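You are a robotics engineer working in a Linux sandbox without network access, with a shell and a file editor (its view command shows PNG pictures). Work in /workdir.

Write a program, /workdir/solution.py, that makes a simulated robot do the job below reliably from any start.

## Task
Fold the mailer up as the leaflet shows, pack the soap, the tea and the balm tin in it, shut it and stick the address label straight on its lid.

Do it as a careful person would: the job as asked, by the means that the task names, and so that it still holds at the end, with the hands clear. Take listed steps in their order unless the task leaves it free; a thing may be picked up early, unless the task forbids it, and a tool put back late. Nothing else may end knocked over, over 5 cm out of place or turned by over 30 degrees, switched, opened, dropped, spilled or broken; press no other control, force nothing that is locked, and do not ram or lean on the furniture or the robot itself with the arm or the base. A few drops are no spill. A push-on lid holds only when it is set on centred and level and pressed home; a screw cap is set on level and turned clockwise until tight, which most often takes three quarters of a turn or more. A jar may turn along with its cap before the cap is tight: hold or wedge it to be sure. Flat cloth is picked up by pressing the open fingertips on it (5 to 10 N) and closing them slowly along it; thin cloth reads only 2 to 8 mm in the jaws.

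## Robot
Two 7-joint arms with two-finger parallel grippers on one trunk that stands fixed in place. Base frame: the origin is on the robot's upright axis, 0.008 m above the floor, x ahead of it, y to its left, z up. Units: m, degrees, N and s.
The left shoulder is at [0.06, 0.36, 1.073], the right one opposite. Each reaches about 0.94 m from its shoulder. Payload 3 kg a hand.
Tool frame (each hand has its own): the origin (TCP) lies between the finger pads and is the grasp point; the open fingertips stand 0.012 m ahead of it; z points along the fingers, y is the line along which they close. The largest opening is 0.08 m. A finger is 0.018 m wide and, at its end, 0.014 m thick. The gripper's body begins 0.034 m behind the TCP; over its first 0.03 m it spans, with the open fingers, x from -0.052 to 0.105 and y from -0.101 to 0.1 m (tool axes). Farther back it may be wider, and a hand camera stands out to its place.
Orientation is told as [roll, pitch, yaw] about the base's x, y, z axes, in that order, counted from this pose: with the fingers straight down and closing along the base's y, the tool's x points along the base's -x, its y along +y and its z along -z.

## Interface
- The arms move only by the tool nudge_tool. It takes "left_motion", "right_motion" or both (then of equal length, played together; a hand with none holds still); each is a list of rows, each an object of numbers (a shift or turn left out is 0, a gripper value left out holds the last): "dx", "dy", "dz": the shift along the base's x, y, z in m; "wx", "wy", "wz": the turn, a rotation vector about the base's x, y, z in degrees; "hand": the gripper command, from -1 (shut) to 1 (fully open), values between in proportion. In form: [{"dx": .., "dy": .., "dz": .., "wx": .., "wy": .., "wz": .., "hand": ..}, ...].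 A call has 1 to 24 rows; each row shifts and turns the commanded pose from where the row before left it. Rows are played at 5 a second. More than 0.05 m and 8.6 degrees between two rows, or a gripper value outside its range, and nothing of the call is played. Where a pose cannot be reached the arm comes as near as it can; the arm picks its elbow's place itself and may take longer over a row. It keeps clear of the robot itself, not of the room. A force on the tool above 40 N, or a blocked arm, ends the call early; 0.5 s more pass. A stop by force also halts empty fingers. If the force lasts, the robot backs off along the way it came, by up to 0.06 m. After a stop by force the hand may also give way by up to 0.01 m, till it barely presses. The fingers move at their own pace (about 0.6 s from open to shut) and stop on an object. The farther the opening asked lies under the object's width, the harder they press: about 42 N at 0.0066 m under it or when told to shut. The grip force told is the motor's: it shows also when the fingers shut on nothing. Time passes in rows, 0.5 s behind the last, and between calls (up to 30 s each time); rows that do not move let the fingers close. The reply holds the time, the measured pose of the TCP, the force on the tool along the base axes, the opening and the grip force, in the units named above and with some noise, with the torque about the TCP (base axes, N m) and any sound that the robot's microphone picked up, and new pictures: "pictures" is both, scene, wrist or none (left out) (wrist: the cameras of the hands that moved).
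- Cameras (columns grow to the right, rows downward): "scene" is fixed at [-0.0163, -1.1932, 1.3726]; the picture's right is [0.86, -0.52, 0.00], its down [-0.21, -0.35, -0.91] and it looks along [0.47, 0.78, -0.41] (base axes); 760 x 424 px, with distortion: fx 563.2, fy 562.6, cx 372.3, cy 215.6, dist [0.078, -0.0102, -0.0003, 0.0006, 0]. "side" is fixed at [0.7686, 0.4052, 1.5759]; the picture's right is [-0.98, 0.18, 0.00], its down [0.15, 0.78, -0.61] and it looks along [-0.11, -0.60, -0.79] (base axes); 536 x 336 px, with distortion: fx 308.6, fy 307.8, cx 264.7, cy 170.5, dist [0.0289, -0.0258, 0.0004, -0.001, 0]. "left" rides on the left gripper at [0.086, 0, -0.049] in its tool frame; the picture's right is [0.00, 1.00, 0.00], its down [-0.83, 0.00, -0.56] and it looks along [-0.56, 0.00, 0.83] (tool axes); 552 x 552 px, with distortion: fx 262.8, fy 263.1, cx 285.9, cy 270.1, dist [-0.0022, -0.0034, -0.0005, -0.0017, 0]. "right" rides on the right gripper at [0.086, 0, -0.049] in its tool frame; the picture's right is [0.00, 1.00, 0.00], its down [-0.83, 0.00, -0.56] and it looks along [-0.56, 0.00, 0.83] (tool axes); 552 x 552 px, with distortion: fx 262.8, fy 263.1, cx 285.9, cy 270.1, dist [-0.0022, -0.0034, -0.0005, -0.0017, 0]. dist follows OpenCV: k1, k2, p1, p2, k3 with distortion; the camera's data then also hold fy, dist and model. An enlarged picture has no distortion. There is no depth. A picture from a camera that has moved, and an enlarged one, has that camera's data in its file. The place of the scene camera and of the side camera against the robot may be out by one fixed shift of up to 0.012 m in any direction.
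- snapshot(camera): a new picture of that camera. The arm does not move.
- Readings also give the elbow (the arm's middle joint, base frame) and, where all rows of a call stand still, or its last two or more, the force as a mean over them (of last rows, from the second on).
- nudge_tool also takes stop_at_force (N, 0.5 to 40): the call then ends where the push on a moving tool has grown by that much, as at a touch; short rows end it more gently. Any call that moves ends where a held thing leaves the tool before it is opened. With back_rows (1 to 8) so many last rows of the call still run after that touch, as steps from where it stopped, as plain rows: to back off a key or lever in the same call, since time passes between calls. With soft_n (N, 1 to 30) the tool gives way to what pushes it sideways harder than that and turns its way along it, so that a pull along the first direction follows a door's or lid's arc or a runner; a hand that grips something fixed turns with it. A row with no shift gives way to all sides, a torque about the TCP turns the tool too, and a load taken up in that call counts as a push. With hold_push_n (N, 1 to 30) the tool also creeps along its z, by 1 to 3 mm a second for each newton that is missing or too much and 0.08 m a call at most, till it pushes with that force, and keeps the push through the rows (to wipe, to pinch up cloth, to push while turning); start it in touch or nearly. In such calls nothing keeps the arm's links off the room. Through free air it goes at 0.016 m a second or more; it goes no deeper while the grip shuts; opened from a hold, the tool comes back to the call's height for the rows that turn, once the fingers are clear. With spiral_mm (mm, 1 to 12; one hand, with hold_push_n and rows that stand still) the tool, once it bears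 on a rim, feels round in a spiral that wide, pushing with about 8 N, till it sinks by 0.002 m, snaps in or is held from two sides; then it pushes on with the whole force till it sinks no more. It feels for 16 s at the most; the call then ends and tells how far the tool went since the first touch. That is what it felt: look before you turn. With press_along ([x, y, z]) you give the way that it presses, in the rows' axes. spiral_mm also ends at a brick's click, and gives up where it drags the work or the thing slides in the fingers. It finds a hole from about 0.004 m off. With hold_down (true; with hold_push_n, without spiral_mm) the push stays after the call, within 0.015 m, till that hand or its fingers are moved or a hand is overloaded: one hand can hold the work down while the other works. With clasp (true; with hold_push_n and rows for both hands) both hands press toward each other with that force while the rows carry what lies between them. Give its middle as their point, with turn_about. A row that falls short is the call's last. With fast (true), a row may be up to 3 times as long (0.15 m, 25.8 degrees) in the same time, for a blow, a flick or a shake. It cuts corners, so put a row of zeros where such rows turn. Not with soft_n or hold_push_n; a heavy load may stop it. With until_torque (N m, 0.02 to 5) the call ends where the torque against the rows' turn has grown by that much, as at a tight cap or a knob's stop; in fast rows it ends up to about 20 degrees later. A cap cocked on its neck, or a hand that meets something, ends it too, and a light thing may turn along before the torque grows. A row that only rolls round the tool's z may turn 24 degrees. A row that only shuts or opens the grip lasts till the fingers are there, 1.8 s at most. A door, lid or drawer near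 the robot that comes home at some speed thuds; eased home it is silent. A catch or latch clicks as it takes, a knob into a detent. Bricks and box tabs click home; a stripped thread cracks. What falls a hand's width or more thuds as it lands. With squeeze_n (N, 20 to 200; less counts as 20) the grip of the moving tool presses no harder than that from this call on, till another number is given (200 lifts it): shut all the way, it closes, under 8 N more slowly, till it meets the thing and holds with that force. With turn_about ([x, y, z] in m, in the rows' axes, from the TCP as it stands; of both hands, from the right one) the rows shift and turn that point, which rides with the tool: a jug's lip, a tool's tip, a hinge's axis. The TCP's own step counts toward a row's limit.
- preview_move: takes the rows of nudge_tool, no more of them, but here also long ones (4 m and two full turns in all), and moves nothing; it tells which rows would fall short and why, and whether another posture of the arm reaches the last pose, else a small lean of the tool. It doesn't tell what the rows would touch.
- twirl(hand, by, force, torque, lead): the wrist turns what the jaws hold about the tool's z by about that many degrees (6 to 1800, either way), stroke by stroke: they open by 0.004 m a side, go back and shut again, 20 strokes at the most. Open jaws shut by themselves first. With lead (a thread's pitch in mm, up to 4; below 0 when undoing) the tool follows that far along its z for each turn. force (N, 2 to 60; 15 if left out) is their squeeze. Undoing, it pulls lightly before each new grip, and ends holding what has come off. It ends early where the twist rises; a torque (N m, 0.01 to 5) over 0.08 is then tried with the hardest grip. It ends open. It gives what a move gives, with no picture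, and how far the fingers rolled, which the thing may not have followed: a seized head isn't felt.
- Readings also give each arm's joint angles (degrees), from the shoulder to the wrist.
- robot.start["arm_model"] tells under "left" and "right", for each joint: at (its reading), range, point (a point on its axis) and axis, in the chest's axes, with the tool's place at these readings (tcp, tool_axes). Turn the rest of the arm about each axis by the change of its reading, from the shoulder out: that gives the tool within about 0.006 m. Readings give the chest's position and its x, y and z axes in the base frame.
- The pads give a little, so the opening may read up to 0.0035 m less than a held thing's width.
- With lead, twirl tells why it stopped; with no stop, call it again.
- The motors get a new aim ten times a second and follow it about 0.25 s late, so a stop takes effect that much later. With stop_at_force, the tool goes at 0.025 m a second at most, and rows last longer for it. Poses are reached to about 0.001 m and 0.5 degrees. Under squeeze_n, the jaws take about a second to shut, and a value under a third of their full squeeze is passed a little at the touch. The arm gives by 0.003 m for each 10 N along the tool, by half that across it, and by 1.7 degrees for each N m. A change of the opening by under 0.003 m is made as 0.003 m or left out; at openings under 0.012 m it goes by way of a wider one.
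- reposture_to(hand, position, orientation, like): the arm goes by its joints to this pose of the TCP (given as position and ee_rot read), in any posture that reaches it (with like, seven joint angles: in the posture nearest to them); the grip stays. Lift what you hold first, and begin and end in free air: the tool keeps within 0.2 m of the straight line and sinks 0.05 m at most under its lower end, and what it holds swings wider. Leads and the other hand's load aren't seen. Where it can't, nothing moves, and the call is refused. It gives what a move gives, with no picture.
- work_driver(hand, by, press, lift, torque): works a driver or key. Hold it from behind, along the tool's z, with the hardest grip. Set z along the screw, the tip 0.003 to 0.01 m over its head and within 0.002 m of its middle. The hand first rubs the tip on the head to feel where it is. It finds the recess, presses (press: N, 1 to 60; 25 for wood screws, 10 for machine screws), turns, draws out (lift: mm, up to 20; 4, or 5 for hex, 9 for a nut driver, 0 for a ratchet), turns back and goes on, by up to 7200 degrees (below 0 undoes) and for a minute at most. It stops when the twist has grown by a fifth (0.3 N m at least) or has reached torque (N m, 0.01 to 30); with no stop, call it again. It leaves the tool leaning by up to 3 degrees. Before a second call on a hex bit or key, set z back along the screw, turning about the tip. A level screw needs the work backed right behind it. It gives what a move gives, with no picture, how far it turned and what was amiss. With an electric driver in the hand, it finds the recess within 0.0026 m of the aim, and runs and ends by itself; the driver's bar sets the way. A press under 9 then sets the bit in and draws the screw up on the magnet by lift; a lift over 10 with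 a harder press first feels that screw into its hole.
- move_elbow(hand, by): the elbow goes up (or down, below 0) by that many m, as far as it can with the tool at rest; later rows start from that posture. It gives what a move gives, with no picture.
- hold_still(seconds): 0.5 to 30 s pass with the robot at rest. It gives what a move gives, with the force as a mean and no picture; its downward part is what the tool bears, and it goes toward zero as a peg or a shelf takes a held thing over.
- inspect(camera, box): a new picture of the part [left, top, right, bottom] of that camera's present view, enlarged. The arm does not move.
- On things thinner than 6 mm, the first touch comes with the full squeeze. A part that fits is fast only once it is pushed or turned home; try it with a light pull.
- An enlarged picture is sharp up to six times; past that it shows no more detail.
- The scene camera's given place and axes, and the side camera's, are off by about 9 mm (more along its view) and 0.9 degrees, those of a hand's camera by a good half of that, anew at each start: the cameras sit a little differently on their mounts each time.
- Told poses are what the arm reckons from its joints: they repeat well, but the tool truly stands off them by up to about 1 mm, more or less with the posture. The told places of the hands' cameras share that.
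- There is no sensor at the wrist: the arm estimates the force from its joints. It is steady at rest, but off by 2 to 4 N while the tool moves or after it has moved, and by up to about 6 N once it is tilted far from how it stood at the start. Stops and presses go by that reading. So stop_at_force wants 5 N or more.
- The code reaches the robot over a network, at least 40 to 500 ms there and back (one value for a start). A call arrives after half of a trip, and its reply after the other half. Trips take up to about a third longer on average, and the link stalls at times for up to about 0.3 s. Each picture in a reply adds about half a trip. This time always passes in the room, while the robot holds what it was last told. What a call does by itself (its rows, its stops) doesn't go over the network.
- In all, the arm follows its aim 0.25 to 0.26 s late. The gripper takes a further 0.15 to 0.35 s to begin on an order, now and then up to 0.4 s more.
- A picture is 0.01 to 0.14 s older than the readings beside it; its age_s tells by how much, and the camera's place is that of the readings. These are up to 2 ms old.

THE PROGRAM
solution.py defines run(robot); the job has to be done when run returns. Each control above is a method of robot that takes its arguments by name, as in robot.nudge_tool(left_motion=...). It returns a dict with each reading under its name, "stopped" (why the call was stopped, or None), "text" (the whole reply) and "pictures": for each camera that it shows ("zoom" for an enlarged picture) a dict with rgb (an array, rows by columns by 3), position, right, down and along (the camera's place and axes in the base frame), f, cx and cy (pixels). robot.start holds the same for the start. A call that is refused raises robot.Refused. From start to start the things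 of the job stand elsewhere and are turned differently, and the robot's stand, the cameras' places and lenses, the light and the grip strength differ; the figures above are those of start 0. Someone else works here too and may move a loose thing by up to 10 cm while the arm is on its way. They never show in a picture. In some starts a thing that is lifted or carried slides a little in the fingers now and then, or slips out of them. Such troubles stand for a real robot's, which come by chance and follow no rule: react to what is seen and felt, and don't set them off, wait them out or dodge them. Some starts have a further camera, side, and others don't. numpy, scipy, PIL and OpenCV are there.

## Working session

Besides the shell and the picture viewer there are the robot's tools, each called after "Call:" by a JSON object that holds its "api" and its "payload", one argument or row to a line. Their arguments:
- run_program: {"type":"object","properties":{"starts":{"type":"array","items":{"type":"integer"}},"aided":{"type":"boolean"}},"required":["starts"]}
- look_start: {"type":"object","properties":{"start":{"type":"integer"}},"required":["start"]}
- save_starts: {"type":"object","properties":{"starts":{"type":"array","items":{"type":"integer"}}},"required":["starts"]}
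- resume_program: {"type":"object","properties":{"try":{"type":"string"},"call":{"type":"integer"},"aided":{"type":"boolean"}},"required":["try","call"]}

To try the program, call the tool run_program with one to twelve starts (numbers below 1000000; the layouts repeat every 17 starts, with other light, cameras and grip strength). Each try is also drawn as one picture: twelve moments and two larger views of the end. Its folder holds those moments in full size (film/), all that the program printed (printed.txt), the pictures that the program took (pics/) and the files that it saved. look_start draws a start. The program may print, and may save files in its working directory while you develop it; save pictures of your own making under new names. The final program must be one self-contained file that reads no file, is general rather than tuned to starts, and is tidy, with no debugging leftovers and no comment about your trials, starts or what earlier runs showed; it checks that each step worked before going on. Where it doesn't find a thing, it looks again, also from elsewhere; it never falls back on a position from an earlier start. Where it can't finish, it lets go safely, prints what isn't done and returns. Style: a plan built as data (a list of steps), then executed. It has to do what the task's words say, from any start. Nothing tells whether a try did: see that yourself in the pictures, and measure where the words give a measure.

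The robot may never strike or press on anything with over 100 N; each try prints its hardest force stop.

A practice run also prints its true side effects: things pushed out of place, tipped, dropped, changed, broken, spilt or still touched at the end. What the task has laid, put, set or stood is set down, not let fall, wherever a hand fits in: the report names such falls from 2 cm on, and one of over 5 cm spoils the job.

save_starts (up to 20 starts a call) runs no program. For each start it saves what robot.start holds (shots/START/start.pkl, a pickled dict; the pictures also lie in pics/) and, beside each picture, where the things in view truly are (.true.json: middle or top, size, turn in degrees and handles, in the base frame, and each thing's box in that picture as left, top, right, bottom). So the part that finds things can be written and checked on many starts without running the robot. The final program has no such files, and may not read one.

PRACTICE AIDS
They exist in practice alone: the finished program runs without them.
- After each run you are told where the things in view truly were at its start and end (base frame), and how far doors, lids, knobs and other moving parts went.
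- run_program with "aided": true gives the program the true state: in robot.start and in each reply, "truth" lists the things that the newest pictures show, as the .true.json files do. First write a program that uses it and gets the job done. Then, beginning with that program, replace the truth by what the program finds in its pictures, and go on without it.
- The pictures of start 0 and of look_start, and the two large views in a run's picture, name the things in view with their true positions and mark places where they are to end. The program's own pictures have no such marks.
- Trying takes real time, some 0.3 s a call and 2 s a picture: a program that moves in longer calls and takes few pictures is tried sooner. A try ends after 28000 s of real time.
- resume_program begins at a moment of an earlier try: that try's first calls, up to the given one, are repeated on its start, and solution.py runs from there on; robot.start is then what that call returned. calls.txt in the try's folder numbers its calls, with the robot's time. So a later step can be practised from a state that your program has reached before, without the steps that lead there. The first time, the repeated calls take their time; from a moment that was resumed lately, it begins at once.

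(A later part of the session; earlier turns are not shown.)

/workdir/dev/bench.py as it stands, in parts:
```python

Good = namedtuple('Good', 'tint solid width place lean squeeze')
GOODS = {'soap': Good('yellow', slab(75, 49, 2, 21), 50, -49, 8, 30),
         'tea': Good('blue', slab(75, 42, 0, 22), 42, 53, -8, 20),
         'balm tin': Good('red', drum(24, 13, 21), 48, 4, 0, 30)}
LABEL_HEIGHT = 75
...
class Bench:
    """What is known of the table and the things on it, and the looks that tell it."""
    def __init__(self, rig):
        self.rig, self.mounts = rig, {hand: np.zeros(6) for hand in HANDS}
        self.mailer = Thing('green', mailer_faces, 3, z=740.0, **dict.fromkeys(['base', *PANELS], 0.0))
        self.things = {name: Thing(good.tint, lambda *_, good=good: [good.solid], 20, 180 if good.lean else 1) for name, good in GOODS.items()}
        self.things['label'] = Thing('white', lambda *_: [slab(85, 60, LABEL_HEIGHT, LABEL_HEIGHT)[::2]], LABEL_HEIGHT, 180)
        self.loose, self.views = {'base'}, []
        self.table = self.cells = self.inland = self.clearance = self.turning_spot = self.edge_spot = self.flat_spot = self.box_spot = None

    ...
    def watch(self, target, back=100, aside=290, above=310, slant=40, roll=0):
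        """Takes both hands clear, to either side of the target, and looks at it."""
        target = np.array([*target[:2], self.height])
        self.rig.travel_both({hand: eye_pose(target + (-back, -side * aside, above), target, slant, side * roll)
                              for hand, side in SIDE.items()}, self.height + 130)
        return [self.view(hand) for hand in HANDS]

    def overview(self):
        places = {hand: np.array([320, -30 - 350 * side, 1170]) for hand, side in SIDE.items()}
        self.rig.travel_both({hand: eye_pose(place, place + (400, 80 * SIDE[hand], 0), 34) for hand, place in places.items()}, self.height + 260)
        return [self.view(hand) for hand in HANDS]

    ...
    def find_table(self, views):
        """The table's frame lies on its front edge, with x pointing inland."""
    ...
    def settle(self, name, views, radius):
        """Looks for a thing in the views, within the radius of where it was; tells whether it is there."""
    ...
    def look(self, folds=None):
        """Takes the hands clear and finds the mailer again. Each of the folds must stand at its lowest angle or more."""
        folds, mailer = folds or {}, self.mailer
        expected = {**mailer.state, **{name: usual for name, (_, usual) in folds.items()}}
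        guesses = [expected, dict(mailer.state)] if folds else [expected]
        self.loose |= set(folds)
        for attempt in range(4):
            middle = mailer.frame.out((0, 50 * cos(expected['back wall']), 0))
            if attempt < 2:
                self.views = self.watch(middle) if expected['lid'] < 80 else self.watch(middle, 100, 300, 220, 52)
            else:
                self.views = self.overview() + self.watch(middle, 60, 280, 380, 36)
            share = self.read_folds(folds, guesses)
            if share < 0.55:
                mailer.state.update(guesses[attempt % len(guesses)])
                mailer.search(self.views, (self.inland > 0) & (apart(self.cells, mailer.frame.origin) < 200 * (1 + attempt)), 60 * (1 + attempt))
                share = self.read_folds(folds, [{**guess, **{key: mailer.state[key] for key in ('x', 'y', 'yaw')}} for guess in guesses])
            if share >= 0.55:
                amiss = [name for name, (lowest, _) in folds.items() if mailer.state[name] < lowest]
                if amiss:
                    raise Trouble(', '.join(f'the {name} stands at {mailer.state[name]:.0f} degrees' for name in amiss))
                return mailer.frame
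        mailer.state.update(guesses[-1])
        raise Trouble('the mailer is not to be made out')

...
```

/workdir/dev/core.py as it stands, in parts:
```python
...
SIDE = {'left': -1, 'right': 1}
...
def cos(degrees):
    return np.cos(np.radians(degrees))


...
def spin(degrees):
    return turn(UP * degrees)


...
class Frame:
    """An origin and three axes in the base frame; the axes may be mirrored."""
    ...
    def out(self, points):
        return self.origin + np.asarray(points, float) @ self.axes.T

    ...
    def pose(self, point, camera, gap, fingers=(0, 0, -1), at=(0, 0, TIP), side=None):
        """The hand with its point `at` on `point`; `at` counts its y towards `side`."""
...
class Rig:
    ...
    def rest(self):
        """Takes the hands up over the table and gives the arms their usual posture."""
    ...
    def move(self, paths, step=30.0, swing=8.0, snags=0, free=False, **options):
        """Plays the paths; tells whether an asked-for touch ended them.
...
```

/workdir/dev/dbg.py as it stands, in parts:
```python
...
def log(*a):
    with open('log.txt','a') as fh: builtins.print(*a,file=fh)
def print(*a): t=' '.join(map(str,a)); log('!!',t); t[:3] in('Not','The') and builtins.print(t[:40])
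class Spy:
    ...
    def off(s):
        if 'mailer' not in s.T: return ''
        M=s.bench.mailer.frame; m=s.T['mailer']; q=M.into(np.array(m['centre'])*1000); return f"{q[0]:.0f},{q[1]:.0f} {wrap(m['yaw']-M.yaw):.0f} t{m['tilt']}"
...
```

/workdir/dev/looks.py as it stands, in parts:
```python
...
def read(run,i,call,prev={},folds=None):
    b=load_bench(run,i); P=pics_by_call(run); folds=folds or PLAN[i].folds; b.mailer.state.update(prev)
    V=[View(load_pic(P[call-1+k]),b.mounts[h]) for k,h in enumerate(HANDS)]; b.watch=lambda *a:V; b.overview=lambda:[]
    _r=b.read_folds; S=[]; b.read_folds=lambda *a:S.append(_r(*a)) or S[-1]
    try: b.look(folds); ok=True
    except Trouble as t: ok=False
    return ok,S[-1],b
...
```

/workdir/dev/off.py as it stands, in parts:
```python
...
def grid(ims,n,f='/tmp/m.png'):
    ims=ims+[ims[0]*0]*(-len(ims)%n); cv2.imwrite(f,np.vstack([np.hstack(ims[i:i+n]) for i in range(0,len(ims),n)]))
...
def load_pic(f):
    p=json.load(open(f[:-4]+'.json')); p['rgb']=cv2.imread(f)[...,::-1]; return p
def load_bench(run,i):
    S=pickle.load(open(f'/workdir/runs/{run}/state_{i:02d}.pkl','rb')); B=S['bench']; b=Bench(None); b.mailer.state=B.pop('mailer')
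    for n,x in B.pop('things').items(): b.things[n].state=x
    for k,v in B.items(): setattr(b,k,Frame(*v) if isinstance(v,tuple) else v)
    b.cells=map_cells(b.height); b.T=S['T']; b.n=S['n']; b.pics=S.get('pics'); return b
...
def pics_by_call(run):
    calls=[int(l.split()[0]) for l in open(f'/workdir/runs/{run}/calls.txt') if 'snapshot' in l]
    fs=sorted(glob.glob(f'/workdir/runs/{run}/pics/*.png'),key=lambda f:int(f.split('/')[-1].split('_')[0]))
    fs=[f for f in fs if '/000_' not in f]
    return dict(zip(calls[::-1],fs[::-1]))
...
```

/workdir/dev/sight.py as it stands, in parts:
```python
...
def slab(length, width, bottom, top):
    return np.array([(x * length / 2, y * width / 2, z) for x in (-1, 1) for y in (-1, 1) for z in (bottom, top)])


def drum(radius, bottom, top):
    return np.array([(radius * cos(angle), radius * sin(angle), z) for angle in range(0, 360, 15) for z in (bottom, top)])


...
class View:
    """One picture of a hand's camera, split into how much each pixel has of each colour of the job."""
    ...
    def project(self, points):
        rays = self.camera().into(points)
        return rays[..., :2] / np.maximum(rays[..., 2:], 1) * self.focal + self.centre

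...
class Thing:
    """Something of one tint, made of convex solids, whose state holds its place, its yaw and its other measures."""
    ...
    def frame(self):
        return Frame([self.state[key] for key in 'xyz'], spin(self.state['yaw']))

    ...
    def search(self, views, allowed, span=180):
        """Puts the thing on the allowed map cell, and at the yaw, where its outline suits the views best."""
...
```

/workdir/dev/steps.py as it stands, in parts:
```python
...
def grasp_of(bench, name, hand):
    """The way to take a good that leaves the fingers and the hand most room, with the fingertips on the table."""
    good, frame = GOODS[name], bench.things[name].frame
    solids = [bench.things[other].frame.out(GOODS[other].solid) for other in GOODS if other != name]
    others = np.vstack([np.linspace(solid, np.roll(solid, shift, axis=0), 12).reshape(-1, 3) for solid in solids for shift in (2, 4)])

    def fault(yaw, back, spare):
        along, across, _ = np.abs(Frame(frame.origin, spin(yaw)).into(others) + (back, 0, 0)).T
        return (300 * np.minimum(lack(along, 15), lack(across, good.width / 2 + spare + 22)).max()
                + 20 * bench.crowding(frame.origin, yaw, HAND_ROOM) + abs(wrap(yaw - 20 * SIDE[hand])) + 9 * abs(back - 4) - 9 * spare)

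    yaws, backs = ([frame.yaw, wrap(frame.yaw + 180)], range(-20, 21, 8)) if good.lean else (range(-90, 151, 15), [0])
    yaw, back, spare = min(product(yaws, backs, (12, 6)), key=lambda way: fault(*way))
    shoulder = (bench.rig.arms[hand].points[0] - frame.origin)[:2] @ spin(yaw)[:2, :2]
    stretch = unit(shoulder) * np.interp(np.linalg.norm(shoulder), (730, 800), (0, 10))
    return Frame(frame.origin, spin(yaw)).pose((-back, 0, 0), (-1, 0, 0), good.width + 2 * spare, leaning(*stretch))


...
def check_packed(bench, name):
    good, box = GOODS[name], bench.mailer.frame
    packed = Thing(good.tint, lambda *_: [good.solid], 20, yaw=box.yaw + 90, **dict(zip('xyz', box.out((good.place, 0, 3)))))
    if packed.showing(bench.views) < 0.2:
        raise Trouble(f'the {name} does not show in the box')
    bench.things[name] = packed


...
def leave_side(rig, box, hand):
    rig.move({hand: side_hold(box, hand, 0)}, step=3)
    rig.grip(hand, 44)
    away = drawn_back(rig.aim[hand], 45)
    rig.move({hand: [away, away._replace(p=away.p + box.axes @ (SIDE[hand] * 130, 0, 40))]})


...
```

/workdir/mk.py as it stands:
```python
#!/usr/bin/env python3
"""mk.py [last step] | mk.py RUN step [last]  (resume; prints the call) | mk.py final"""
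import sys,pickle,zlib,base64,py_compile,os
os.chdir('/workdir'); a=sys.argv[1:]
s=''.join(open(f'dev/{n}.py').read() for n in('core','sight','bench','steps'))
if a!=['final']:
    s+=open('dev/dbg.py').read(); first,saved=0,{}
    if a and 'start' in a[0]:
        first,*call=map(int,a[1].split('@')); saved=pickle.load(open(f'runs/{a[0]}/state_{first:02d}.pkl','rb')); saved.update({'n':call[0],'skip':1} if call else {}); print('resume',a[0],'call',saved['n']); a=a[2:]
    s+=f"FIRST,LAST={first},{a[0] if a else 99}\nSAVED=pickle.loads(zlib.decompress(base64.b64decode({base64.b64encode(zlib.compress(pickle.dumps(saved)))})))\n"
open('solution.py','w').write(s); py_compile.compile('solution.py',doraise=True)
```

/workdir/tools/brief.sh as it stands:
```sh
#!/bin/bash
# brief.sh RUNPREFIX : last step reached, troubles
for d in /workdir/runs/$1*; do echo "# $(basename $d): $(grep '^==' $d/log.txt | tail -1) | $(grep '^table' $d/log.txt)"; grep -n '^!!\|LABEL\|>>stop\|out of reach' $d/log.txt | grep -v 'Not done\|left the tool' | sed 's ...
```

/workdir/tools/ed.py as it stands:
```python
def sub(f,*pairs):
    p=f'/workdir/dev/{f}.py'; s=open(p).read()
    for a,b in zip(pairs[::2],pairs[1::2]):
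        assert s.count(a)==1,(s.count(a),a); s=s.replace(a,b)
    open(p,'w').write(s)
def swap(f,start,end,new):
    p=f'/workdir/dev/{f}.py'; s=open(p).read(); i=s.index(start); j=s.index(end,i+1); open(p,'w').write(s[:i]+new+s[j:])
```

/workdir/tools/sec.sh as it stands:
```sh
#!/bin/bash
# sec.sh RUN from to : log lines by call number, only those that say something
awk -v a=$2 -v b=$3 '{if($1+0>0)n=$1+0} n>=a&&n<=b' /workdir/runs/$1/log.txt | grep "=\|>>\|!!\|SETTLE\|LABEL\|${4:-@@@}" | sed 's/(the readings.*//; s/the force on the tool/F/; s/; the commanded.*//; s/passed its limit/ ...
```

```bash
cd /workdir; tools/brief.sh 108 12; head -12 runs/108_start28/log.txt; ls runs/108_start28 | head -20 | tr '\n' ' '
```

```text
# 108_start20: == 23 stick the label on (call 589) | table [306.    0.  734.5] 6.9 box [520.  48.] turn [512.  48.] flat [488. -72.] edge [392. -76.]
11: 31 clear_away/pick_up  |0,-2 0 t0|| >>stopped in row 5 (left hand): the force on the tool changed by as much as was asked; the commanded pose now li
12:!! Could not move the soap out of the way: something is in the way at the soap.
24:!! Could not move the tea out of the way: the tea is not in the hand.
229:!! Could not pack the soap: the soap is not in the hand.
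233:!! After trying to pack the soap, the soap does not show in the box.
248:!! Could not pack the balm tin: the balm tin is not in the hand.
252:!! After trying to pack the balm tin, the balm tin does not show in the box.
257:!! Could not pack the balm tin: the balm tin is not in the hand.
261:!! After trying to pack the balm tin, the balm tin does not show in the box.
307: 517 watch/travel_both  |0,-1 0 t0|| >>left hand out of reach, approached as far as the arm can: row 2 (row 2: the arm would meet the robot's body; s
309:!! After trying to fold the right wing, the left arm cannot reach.
310: 518 rest/travel_both  |0,-1 0 t0|| >>left hand out of reach, approached as far as the arm can: row 1 (row 1: the arm would meet the robot's body; s
# 108_start28: == 0 find the things (call 0) | 
5:!! Could not find the things: the soap is nowhere to be seen.
12:!! Could not find the things: the soap is nowhere to be seen.
19:!! Could not find the things: the soap is nowhere to be seen.
# 108_start29: == 23 stick the label on (call 458) | table [420.6   0.  731.2] -1.3 box [560.   0.] turn [592.   0.] flat [500. -72.] edge [496. -76.]
301: HELD LABEL 0.68 {'aside': 2.4, 'ahead': -0.6, 'skew': -1.4, 'droop': -1.3} [ 0.1  2.6 45.1]
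313: LABEL 1.0 [1.1 1.5 1.1] -0.6
314:!! The mailer is folded, packed, shut and labelled.
# 108_start30: == 23 stick the label on (call 427) | table [432.4   0.  737.5] 0.3 box [560.   0.] turn [624.   0.] flat [512. -72.] edge [512. -76.]
284: HELD LABEL 0.61 {'aside': 0.9, 'ahead': -3.3, 'skew': -1.5, 'droop': -2.2} [-1.1  3.7 41.4]
295: LABEL 1.0 [1.  1.3 1.1] -0.4
296:!! The mailer is folded, packed, shut and labelled.
== 0 find the things (call 0)
 19 SETTLE soap False 0.19 [550.   0.] [253. 237.]
 25 SETTLE soap False 0.23 [550.   0.] [253. 237.]
 32 SETTLE soap False 0.30 [550.   0.] [253. 237.]
!! Could not find the things: the soap is nowhere to be seen.
 41 let_go/grip  |-0,0 0 t0|| g80.1 
 43 let_go/grip  |-0,0 0 t0|| g79.8 
 65 survey/bear  |-0,0 0 t0||3,-1,5 
 66 SETTLE soap False 0.17 [550.   0.] [253. 237.]
 72 SETTLE soap False 0.12 [550.   0.] [253. 237.]
 79 SETTLE soap False 0.31 [550.   0.] [253. 237.]
!! Could not find the things: the soap is nowhere to be seen.
calls.txt film film.png joints.txt log.txt pics printed.txt settle_019.jpg settle_025.jpg settle_032.jpg settle_066.jpg settle_072.jpg settle_079.jpg settle_114.jpg settle_120.jpg settle_126.jpg solution.py state_00.pkl 
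```

```bash
cd /workdir && cat dev/off.py; ls runs/108_start28/pics | head -20 | tr '\n' ' '; python -c "
import cv2,numpy as np,glob
f=sorted(glob.glob('runs/108_start28/pics/*.png')); f=[x for x in f if '000_' not in x][:4]
cv2.imwrite('/tmp/a.png',np.vstack([np.hstack([cv2.imread(x)[:450] for x in f[i:i+2]]) for i in(0,2)]))"; tools/sec.sh 108_start20 27 40 pick; sed -n 300,316p runs/108_start20/log.txt | cut -c1-170
```

```text
import sys,pickle,glob,json,time
exec(''.join(open(f'/workdir/dev/{n}.py').read() for n in('core','sight','bench')))
np.set_printoptions(precision=1,suppress=True,linewidth=200)
def overlay(pic,view,things,k=1):
    im=cv2.resize(np.ascontiguousarray(pic['rgb'][...,::-1]),None,fx=k,fy=k)
    for t in things:
        for s in t.corners(view): cv2.polylines(im,[cv2.convexHull(np.int32(((view.project(s)+.5)*k-.5).clip(-5000,5000)*8))],True,(255,0,255),1,cv2.LINE_AA,3)
    return im
def grid(ims,n,f='/tmp/m.png'):
    ims=ims+[ims[0]*0]*(-len(ims)%n); cv2.imwrite(f,np.vstack([np.hstack(ims[i:i+n]) for i in range(0,len(ims),n)]))
def plan_map(b):
    im=np.zeros((*MAP_SHAPE,3),np.uint8); im[b.inland>0]=(110,160,200); im[(b.inland>0)&(b.intrusion(b.cells)>0)]=(90,120,150); im[b.clearance<0]=(40,40,40)
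    def draw(S,c,t=1):
        for s in S: cv2.polylines(im,[cv2.convexHull(np.int32((s[:,:2]-MAP_CORNER)[:,::-1]/MAP_CELL))],True,c,t)
    F=mailer_faces(b.mailer.state,UP*500)
    draw([b.mailer.frame.out(f) for f in F],(0,160,0)); draw([b.flat_spot.out(f) for f in F],(255,255,255)); draw([b.box_spot.out(F[0])],(255,0,255))
    for n,c in zip(GOODS,((0,255,255),(255,0,0),(0,0,255))):
        t=b.things[n]; draw([t.frame.out(GOODS[n].solid)],c)
        if b.intrusion(t.frame.origin)>0:
            p=b.parking_place(n,'left' if t.state['y']>-100 else 'right'); t.state.update(x=p[0],y=p[1],yaw=b.table.yaw); draw([t.frame.out(GOODS[n].solid)],c,2)
    return np.ascontiguousarray(im[::-1,::-1])
def load_pic(f):
    p=json.load(open(f[:-4]+'.json')); p['rgb']=cv2.imread(f)[...,::-1]; return p
def load_bench(run,i):
    S=pickle.load(open(f'/workdir/runs/{run}/state_{i:02d}.pkl','rb')); B=S['bench']; b=Bench(None); b.mailer.state=B.pop('mailer')
    for n,x in B.pop('things').items(): b.things[n].state=x
    for k,v in B.items(): setattr(b,k,Frame(*v) if isinstance(v,tuple) else v)
    b.cells=map_cells(b.height); b.T=S['T']; b.n=S['n']; b.pics=S.get('pics'); return b
def edge_overlay(pic,view,t,k=3,half=130):
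    im=overlay(pic,view,[],k)
    c=view.project(np.vstack(t.corners(view))); m=painted(im.shape[:2],[(view.project(s)+.5)*k-.5 for s in t.corners(view)])
    im[(cv2.dilate(m,disc(1))-m)>0]=(255,0,255)
    for s in t.edges(view,4)[2]: cv2.circle(im,tuple(np.int32((s+.5)*k)),1,(0,0,255),-1)
    x,y=np.int32(np.clip((c.min(0)+c.max(0))/2,half,552-half)); return im[(y-half)*k:(y+half)*k,(x-half)*k:(x+half)*k]
def pics_by_call(run):
    calls=[int(l.split()[0]) for l in open(f'/workdir/runs/{run}/calls.txt') if 'snapshot' in l]
    fs=sorted(glob.glob(f'/workdir/runs/{run}/pics/*.png'),key=lambda f:int(f.split('/')[-1].split('_')[0]))
    fs=[f for f in fs if '/000_' not in f]
    return dict(zip(calls[::-1],fs[::-1]))
def true_err(b):
    M=b.mailer.frame; m=b.T['mailer']; q=M.into(np.array(m['centre'])*1000)
    return np.array([q[0],q[1],wrap(m['yaw']-M.yaw)])
000_left.json 000_left.png 000_right.json 000_right.png 000_scene.json 000_scene.png 000_side.json 000_side.png 007_left.json 007_left.png 008_right.json 008_right.png 010_left.json 010_left.png 011_right.json 011_right.png 014_left.json 014_left.png 015_right.json 015_right.png  27 LOOK 0.96 off 0,-2 0 t0 t=-0
== 1 move the soap out of the way (call 27)
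 29 SETTLE soap True 0.70 [482. 223.] [-1.4  2. ]
 31 clear_away/pick_up  |0,-2 0 t0|| >>stopped in row 5 (left hand): F changed by as much as was asked
!! Could not move the soap out of the way: something is in the way at the soap.
 40 SETTLE soap True 0.65 [534. 192.] [-1.6  2.2]
 508 sweep_flap/travel  |0,-1 0 t0|-2,1,10| 
 509 sweep_flap/travel  |0,-1 0 t0|-3,-0,12| 
 510 fold_wing/sweep_flap RW=109 |0,-1 0 t0|-3,-1,11| 
 511 fold_wing RW=172 |0,-1 0 t0|-3,-1,11|8,-0,2 
 512 pinch_board/grip  |0,-1 0 t0|-3,-1,11|7,1,2 g6.0 
 513 fold_wing RW=94 |0,-1 0 t0|-2,-0,10| 
 515 leave_side/grip  |0,-1 0 t0|| g43.6 
 517 watch/travel_both  |0,-1 0 t0|| >>left hand out of reach, approached as far as the arm can: row 2 (row 2: the arm would meet the robot's body; s
 517 LOOK 0.72 off 0,-1 0 t0 LW=93 Lid=-15 RW=0(94)
!! After trying to fold the right wing, the left arm cannot reach.
 518 rest/travel_both  |0,-1 0 t0|| >>left hand out of reach, approached as far as the arm can: row 1 (row 1: the arm would meet the robot's body; s
 527 pinch_board/grip  |0,-1 0 t0|| g9.6 
 528 fold_wing/take_side  |0,-1 0 t0|-2,0,10| 
 529 bend_flap/travel  |0,-1 0 t0|-2,-0,10| 
 530 ready_elbow/reposture  |0,-1 0 t0|-2,0,10| 
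 531 fold_wing/bend_flap  |0,-1 0 t0|-1,0,10| 
 532 pinch_board/grip  |0,-1 0 t0|-2,0,10| g0.0 
```

View /tmp/a.png

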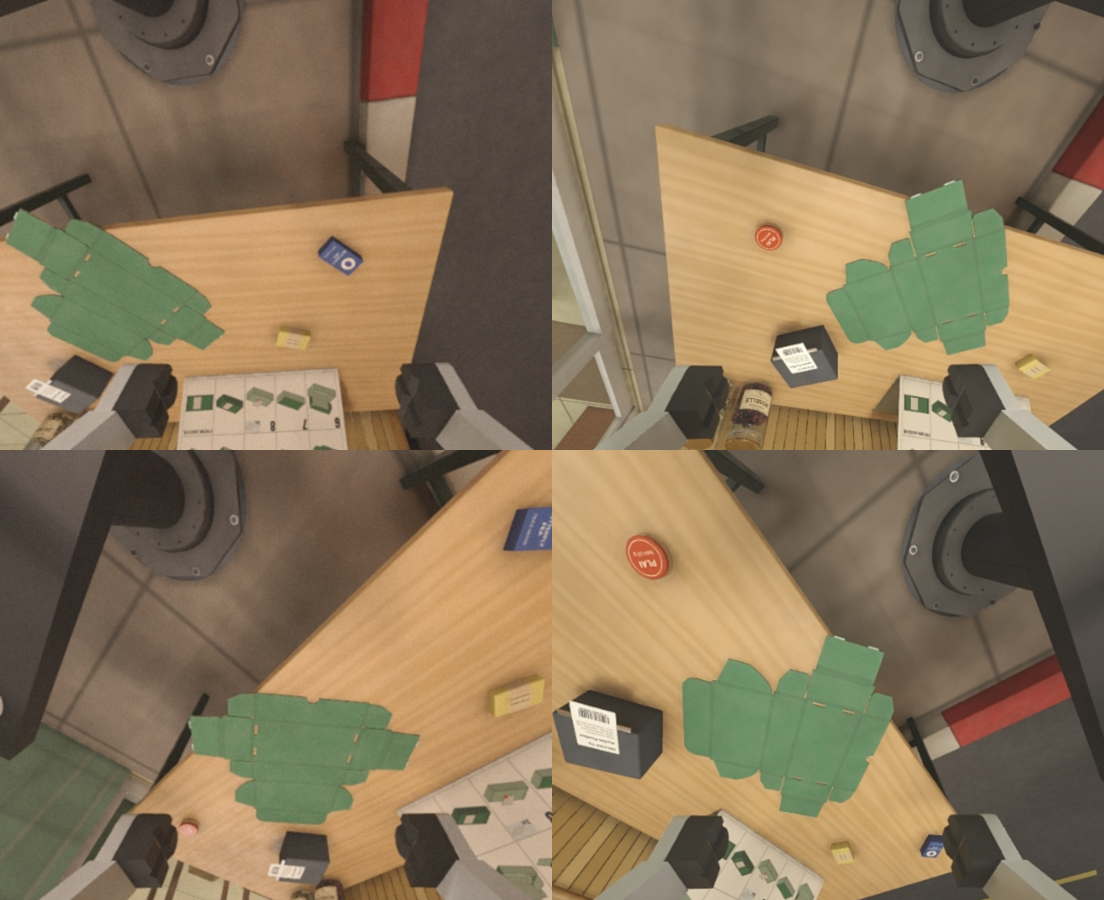

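```bash
cd /workdir && cat > /tmp/t.py <<'E'
exec(open('/workdir/dev/off.py').read())
P=pics_by_call('108_start28'); fs=[P[k] for k in sorted(P)][:6]
ims=[]
for f in fs:
    v=View(load_pic(f),np.zeros(6)); c=v.project(np.array([803,237,750.]))
    ims.append(cv2.resize(np.uint8(v.tints['yellow']*v.clear*255)[:450],None,fx=.6,fy=.6))
    x,y=np.int32(c)
    if 10<x<540 and 10<y<540:
        s=Frame((803,237,735),spin(65)); px=v.project(s.out([(30,0,22),(-30,0,22),(0,15,22),(0,70,0),(70,0,0)]))
        print(f[-13:],[v.rgb[int(p[1]),min(551,int(p[0]))].round() for p in px])
grid(ims,3,'/tmp/a.png')
E
python /tmp/t.py
```

```text
/007_left.png [array([201., 170.,  97.], dtype=float32), array([209., 177., 103.], dtype=float32), array([202., 167., 124.], dtype=float32), array([190., 144.,  94.], dtype=float32), array([183., 138.,  89.], dtype=float32)]
008_right.png [array([217., 191., 117.], dtype=float32), array([222., 198., 116.], dtype=float32), array([220., 190., 142.], dtype=float32), array([207., 168., 112.], dtype=float32), array([216., 191., 117.], dtype=float32)]
/010_left.png [array([203., 170.,  98.], dtype=float32), array([203., 170.,  97.], dtype=float32), array([202., 166., 122.], dtype=float32), array([199., 152.,  99.], dtype=float32), array([182., 138.,  88.], dtype=float32)]
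011_right.png [array([208., 182., 114.], dtype=float32), array([204., 181., 104.], dtype=float32), array([207., 179., 132.], dtype=float32), array([203., 164., 109.], dtype=float32), array([208., 182., 111.], dtype=float32)]
/014_left.png [array([215., 181., 101.], dtype=float32), array([211., 181., 122.], dtype=float32), array([220., 181., 134.], dtype=float32), array([209., 159., 105.], dtype=float32), array([192., 144.,  90.], dtype=float32)]
015_right.png [array([214., 189., 115.], dtype=float32), array([176., 167., 144.], dtype=float32), array([217., 188., 140.], dtype=float32), array([205., 167., 111.], dtype=float32), array([214., 189., 117.], dtype=float32)]
```

View /tmp/a.png

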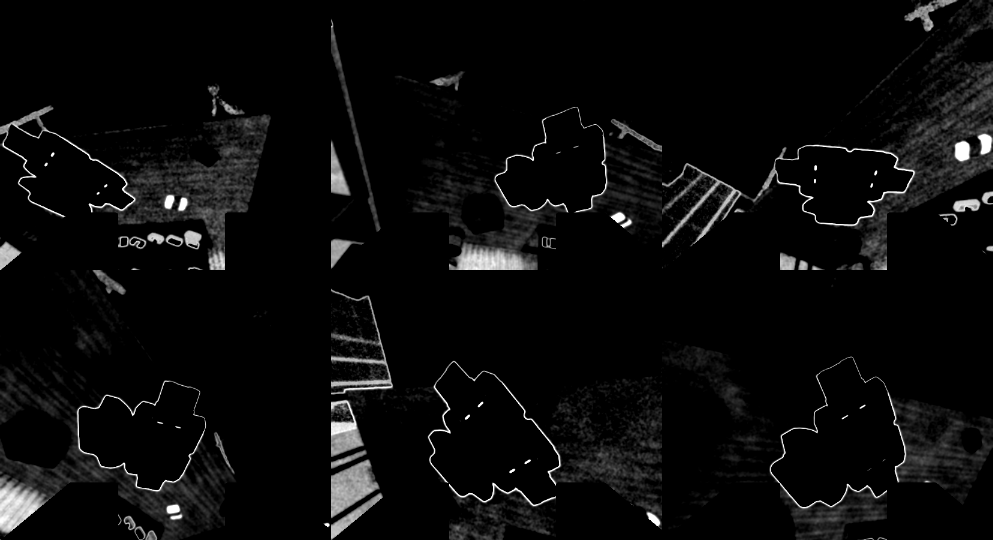

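```bash
cd /workdir && cat > dev/surveys.py <<'E'
"""surveys.py RUN.. : offline survey on the run's first six pictures"""
exec(open('/workdir/dev/off.py').read())
for run in sys.argv[1:]:
    P=pics_by_call(run); fs=[P[k] for k in sorted(P)][:6]; b=Bench(None)
    V=[View(load_pic(f),b.mounts['left' if 'left' in f else 'right']) for f in fs]
    m=b.mailer; d={'x':30,'y':30,'yaw':10,'z':15}; m.search(V[:4],True); m.fit(V[:4],d); r=m.fit(V,d,list(b.mounts.values()),(10,7,4,2,2)); b.find_table(V)
    out=f'{run} {r:.2f}'
    for n,t in b.things.items():
        t.state['z']=b.height; L=[]; f0=Thing.fit
        def fit(s,*a,**k): r=f0(s,*a,**k); L.append(f'{r:.2f}@{s.state["x"]:.0f},{s.state["y"]:.0f}'); return r
        Thing.fit=fit; ok=b.settle(n,V,np.inf); Thing.fit=f0; out+=f' |{n[:4]} '+' '.join(L)+('' if ok else ' FAIL')
    print(out)
E
python dev/surveys.py 108_start28
```

```text
108_start28 0.95 |soap 0.32@796,198 FAIL |tea 0.89@598,367 |balm 0.85@554,-454 |labe 0.82@801,-371
```

```bash
cd /workdir && R="092_start19 092_start22 093_start17 093_start23 106_start25 106_start26 106_start27 108_start20 108_start28 108_start29 108_start30 091_start18 091_start21"; python dev/surveys.py $R | cut -d'|' -f1,2 > /tmp/old.txt; python - <<'E'
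exec(open('/workdir/tools/ed.py').read())
sub('bench',"'tint solid width","'tint solids width","slab(75, 49, 2, 21)","[slab(22, 49, 2, 21) + (end, 0, 0) for end in (-26.5, 26.5)]","slab(75, 42, 0, 22)","[slab(75, 42, 0, 22)]","drum(24, 13, 21)","[drum(24, 13, 21)]","good=good: [good.solid]","good=good: good.solids")
sub('steps',"[bench.things[other].frame.out(GOODS[other].solid) for other in GOODS if other != name]","[bench.things[other].frame.out(solid) for other in GOODS if other != name for solid in GOODS[other].solids]","lambda *_: [good.solid]","lambda *_: good.solids")
E
sed -i 's/\[t.frame.out(GOODS\[n\].solid)\]/[t.frame.out(np.vstack(GOODS[n].solids))]/g' dev/off.py
python dev/surveys.py $R | cut -d'|' -f2 > /tmp/new.txt; paste /tmp/old.txt /tmp/new.txt
cat > dev/settles.py <<'E'
"""settles.py name RUN.. : redo the one-view settles offline"""
exec(open('/workdir/dev/off.py').read())
name=sys.argv[1]
for run in sys.argv[2:]:
    P=pics_by_call(run); b=load_bench(run,1); out=run
    for l in open(f'/workdir/runs/{run}/log.txt'):
        m=re.match(rf' (\d+) SETTLE {name} (\w+) (\S+) \[(.*)\] \[(.*)\]',l)
        if not m or int(m[1]) not in P or int(m[1])-1 in P: continue
        seen,err=[np.array(x.split(),float) for x in(m[4],m[5])]; f=P[int(m[1])]; t=b.things[name]; t.state.update(x=seen[0]+20,y=seen[1]-20)
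        V=[View(load_pic(f),b.mounts['left' if 'left' in f else 'right'])]; ok=b.settle(name,V,150); s=t.fit(V,{'x':1},reaches=(2,))
        out+=f' | {m[3]} e{np.linalg.norm(err):.1f} > {s:.2f} e{np.linalg.norm(seen+err-t.frame.origin[:2]):.1f} y{t.state["yaw"]:.0f}'
    print(out)
E
python dev/settles.py soap 092_start19 092_start22 093_start17 093_start23 106_start25 106_start26 106_start27 108_start20 108_start29 108_start30
```

```text
092_start19 0.98 |soap 0.50@576,352 	soap 0.59@579,351 
092_start22 0.98 |soap 0.63@496,232 	soap 0.65@496,232 
093_start17 0.97 |soap 0.67@549,116 	soap 0.73@549,116 
093_start23 0.97 |soap 0.72@758,179 	soap 0.66@758,180 
106_start25 0.98 |soap 0.66@540,168 	soap 0.73@540,168 
106_start26 0.98 |soap 0.69@677,213 	soap 0.66@678,213 
106_start27 0.98 |soap 0.62@495,228 	soap 0.68@495,228 
108_start20 0.97 |soap 0.56@483,224 	soap 0.59@483,224 
108_start28 0.95 |soap 0.32@796,198 FAIL 	soap 0.71@802,236 
108_start29 0.97 |soap 0.61@532,28 	soap 0.69@532,28 
108_start30 0.98 |soap 0.64@755,89 	soap 0.75@756,88 
091_start18 0.98 |soap 0.69@708,263 	soap 0.64@709,263 
091_start21 0.98 |soap 0.65@519,134 	soap 0.74@519,134 
092_start19 | 0.72 e0.9 > 0.67 e0.4 y-23 | 0.74 e0.5 > 0.52 e0.8 y-23 | 0.72 e0.4 > 0.66 e0.9 y-23 | 0.72 e0.1 > 0.67 e0.5 y1 | 0.72 e0.8 > 0.65 e0.7 y1
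092_start22 | 0.78 e2.2 > 0.70 e2.4 y-20 | 0.73 e2.0 > 0.69 e1.9 y-4 | 0.70 e2.3 > 0.70 e1.8 y-4 | 0.76 e2.1 > 0.69 e2.2 y-4
093_start17 | 0.73 e2.1 > 0.62 e2.1 y62 | 0.76 e1.3 > 0.70 e1.5 y-0 | 0.73 e1.5 > 0.59 e1.9 y0
093_start23 | 0.74 e0.8 > 0.70 e0.3 y14 | 0.71 e0.9 > 0.71 e0.9 y14 | 0.70 e1.2 > 0.65 e1.4 y14 | 0.75 e0.8 > 0.67 e0.4 y4 | 0.70 e0.9 > 0.69 e0.4 y4
106_start25 | 0.72 e1.0 > 0.61 e1.1 y60 | 0.69 e1.7 > 0.67 e2.0 y35 | 0.74 e0.8 > 0.70 e0.4 y35 | 0.75 e0.4 > 0.69 e0.8 y-6 | 0.72 e0.1 > 0.69 e0.2 y-6
106_start26 | 0.75 e1.2 > 0.69 e1.4 y15 | 0.74 e1.2 > 0.66 e1.5 y-1 | 0.73 e0.7 > 0.54 e1.0 y-1
106_start27 | 0.70 e1.7 > 0.65 e1.3 y-35 | 0.72 e1.4 > 0.67 e2.1 y2 | 0.75 e1.2 > 0.66 e1.5 y3
108_start20 | 0.70 e2.4 > 0.61 e2.9 y-83 | 0.65 e2.7 > 0.57 e2.9 y-80 | 0.77 e2.3 > 0.71 e2.4 y-82 | 0.68 e1.4 > 0.61 e1.4 y7 | 0.74 e1.9 > 0.68 e2.4 y7 | 0.60 e2.4 > 0.60 e2.1 y22 | 0.75 e2.3 > 0.70 e2.5 y22
108_start29 | 0.76 e1.7 > 0.71 e1.3 y-64 | 0.62 e0.6 > 0.61 e0.7 y-1 | 0.73 e0.8 > 0.56 e0.5 y-1
108_start30 | 0.75 e2.1 > 0.66 e1.9 y-4 | 0.80 e1.6 > 0.73 e2.2 y1 | 0.74 e1.3 > 0.69 e1.3 y1
```

```bash
cd /workdir && for L in 19 20.5 23.5; do c=$(python -c "print(37.5-$L/2)"); sed -i -E "s/\[slab\([0-9.]+, 49, 2, 21\) \+ \(end, 0, 0\) for end in \([-0-9., ]+\)\]/[slab($L, 49, 2, 21) + (end, 0, 0) for end in (-$c, $c)]/" dev/bench.py; python dev/settles.py soap 092_start19 093_start17 106_start26 108_start20 108_start29 | grep -o '> [0-9.]* e[0-9.]*' | awk -v L=$L '{s+=$2; e+=substr($3,2); if(!m||$2<m)m=$2} END{print L,s/NR,m,e/NR}'; done
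```

```text
19 0.558571 0.44 1.59524
20.5 0.555714 0.49 2.77143
23.5 0.668571 0.60 1.40476
```

```bash
cd /workdir && for L in 25 24; do c=$(python -c "print(37.5-$L/2)"); sed -i -E "s/\[slab\([0-9.]+, 49, 2, 21\) \+ \(end, 0, 0\) for end in \([-0-9., ]+\)\]/[slab($L, 49, 2, 21) + (end, 0, 0) for end in (-$c, $c)]/" dev/bench.py; python dev/settles.py soap 092_start19 093_start17 106_start26 108_start20 108_start29 | grep -o '> [0-9.]* e[0-9.]*' | awk -v L=$L '{s+=$2; e+=substr($3,2); if(!m||$2<m)m=$2} END{print L,s/NR,m,e/NR}'; done; python dev/surveys.py 108_start28 092_start19 108_start20; sed -n '/^51[2-8] /p' runs/108_start20/joints.txt; sed -n 307p runs/108_start20/log.txt; tools/sec.sh 108_start20 529 560 | grep -v travel | head -20
```

```text
25 0.608571 0.54 1.41429
24 0.64619 0.55 1.40952
108_start28 0.95 |soap 0.70@802,236 |tea 0.89@598,367 |balm 0.85@554,-454 |labe 0.82@801,-371
092_start19 0.98 |soap 0.55@577,352 |tea 0.87@570,251 |balm 0.53@618,-205 |labe 0.83@512,-326
108_start20 0.97 |soap 0.62@484,224 |tea 0.91@472,327 |balm 0.86@472,-492 |labe 0.92@655,-361
512 nudge  -55   80   73  145 -128   80  108| -38   77   65  107   10   39   86 pinch_board/grip
513 nudge  -55   80   73  145 -128   80  108| -54   68   70  116   10   47   88 fold_wing
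514 nudge  -55   80   73  145 -128   80  108| -53   68   70  116   10   47   88 fold_wing/leave_side
515 nudge  -55   80   73  145 -128   80  108| -53   68   70  116   10   47   88 leave_side/grip
516 nudge  -93   90   82  166 -127   85   86| -53   68   70  116   10   47   88 fold_wing/leave_side
517 nudge  -94   95   82  167 -129   90   82| -54   67   70  116    8   48   84 watch/travel_both
518 nudge  -94   95   82  167 -129   90   82| -54   67   70  116    8   48   84 rest/travel_both
 517 watch/travel_both  |0,-1 0 t0|| >>left hand out of reach, approached as far as the arm can: row 2 (row 2: the arm would meet the robot's body; s
!! Could not fold the right wing: the right hand missed the flap.
 543 LOOK 0.70 off 1,-0 -0 t0 LW=93 Lid=-14 RW=94
== 21 fold the tuck flap (call 543)
 552 fold_tuck/bend_flap Tk=48 |-1,-1 -0 t0||1,1,11 
 553 bend_flap/grip Tk=40 |-1,-1 -0 t0||1,3,10 g37.8 
 557 fold_tuck/sweep_flap Lid=-6 Tk=96 |-1,-1 -0 t0|-3,1,10|0,3,9 
 558 fold_tuck Lid=-1 Tk=104 |-1,-1 -0 t0|-3,2,9|0,3,9 
```

```bash
cd /workdir && sed -i -E "s/\[slab\([0-9.]+, 49, 2, 21\) \+ \(end, 0, 0\) for end in \([-0-9., ]+\)\]/[slab(23.4, 49, 2, 21) + (end, 0, 0) for end in (-25.8, 25.8)]/" dev/bench.py && python - <<'E'
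exec(open('/workdir/tools/ed.py').read())
sub('bench',"""GOODS = {'soap'""","""GOODS = {'soap'""","""            middle = mailer.frame.out((0, 50 * cos(expected['back wall']), 0))
            if attempt < 2:
                self.views = self.watch(middle) if expected['lid'] < 80 else self.watch(middle, 100, 300, 220, 52)
            else:
                self.views = self.overview() + self.watch(middle, 60, 280, 380, 36)
""","""            middle = mailer.frame.out((0, 50 * cos(expected['back wall']), 0))
            try:
                if attempt < 2:
                    self.views = self.watch(middle) if expected['lid'] < 80 else self.watch(middle, 100, 300, 220, 52)
                else:
                    self.views = self.overview() + self.watch(middle, 60, 280, 380, 36)
            except Trouble:
                self.rig.rest()
                continue
""")
sub('steps',"""    rig.move({hand: [away, away._replace(p=away.p + box.axes @ (SIDE[hand] * 130, 0, 40))]})""",
"""    rig.move({hand: [away, away._replace(p=away.p + box.axes @ (SIDE[hand] * 40, 0, 10)), box.pose((SIDE[hand] * 250, -45, 105), (0, -1, 0), 44)]})""")
E
python dev/fake.py 19 22 108_start20 106_start27 106_start26 2>&1 | tail -12; ./mk.py
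```

```text
108_start20 edge 306 7 flat [488. -72.] box [520.  48.] swings 25
106_start27 edge 316 3 flat [488. -72.] box [544.  28.] swings 18
106_start26 edge 345 -1 flat [488. -72.] box [560.   0.] swings 21
```

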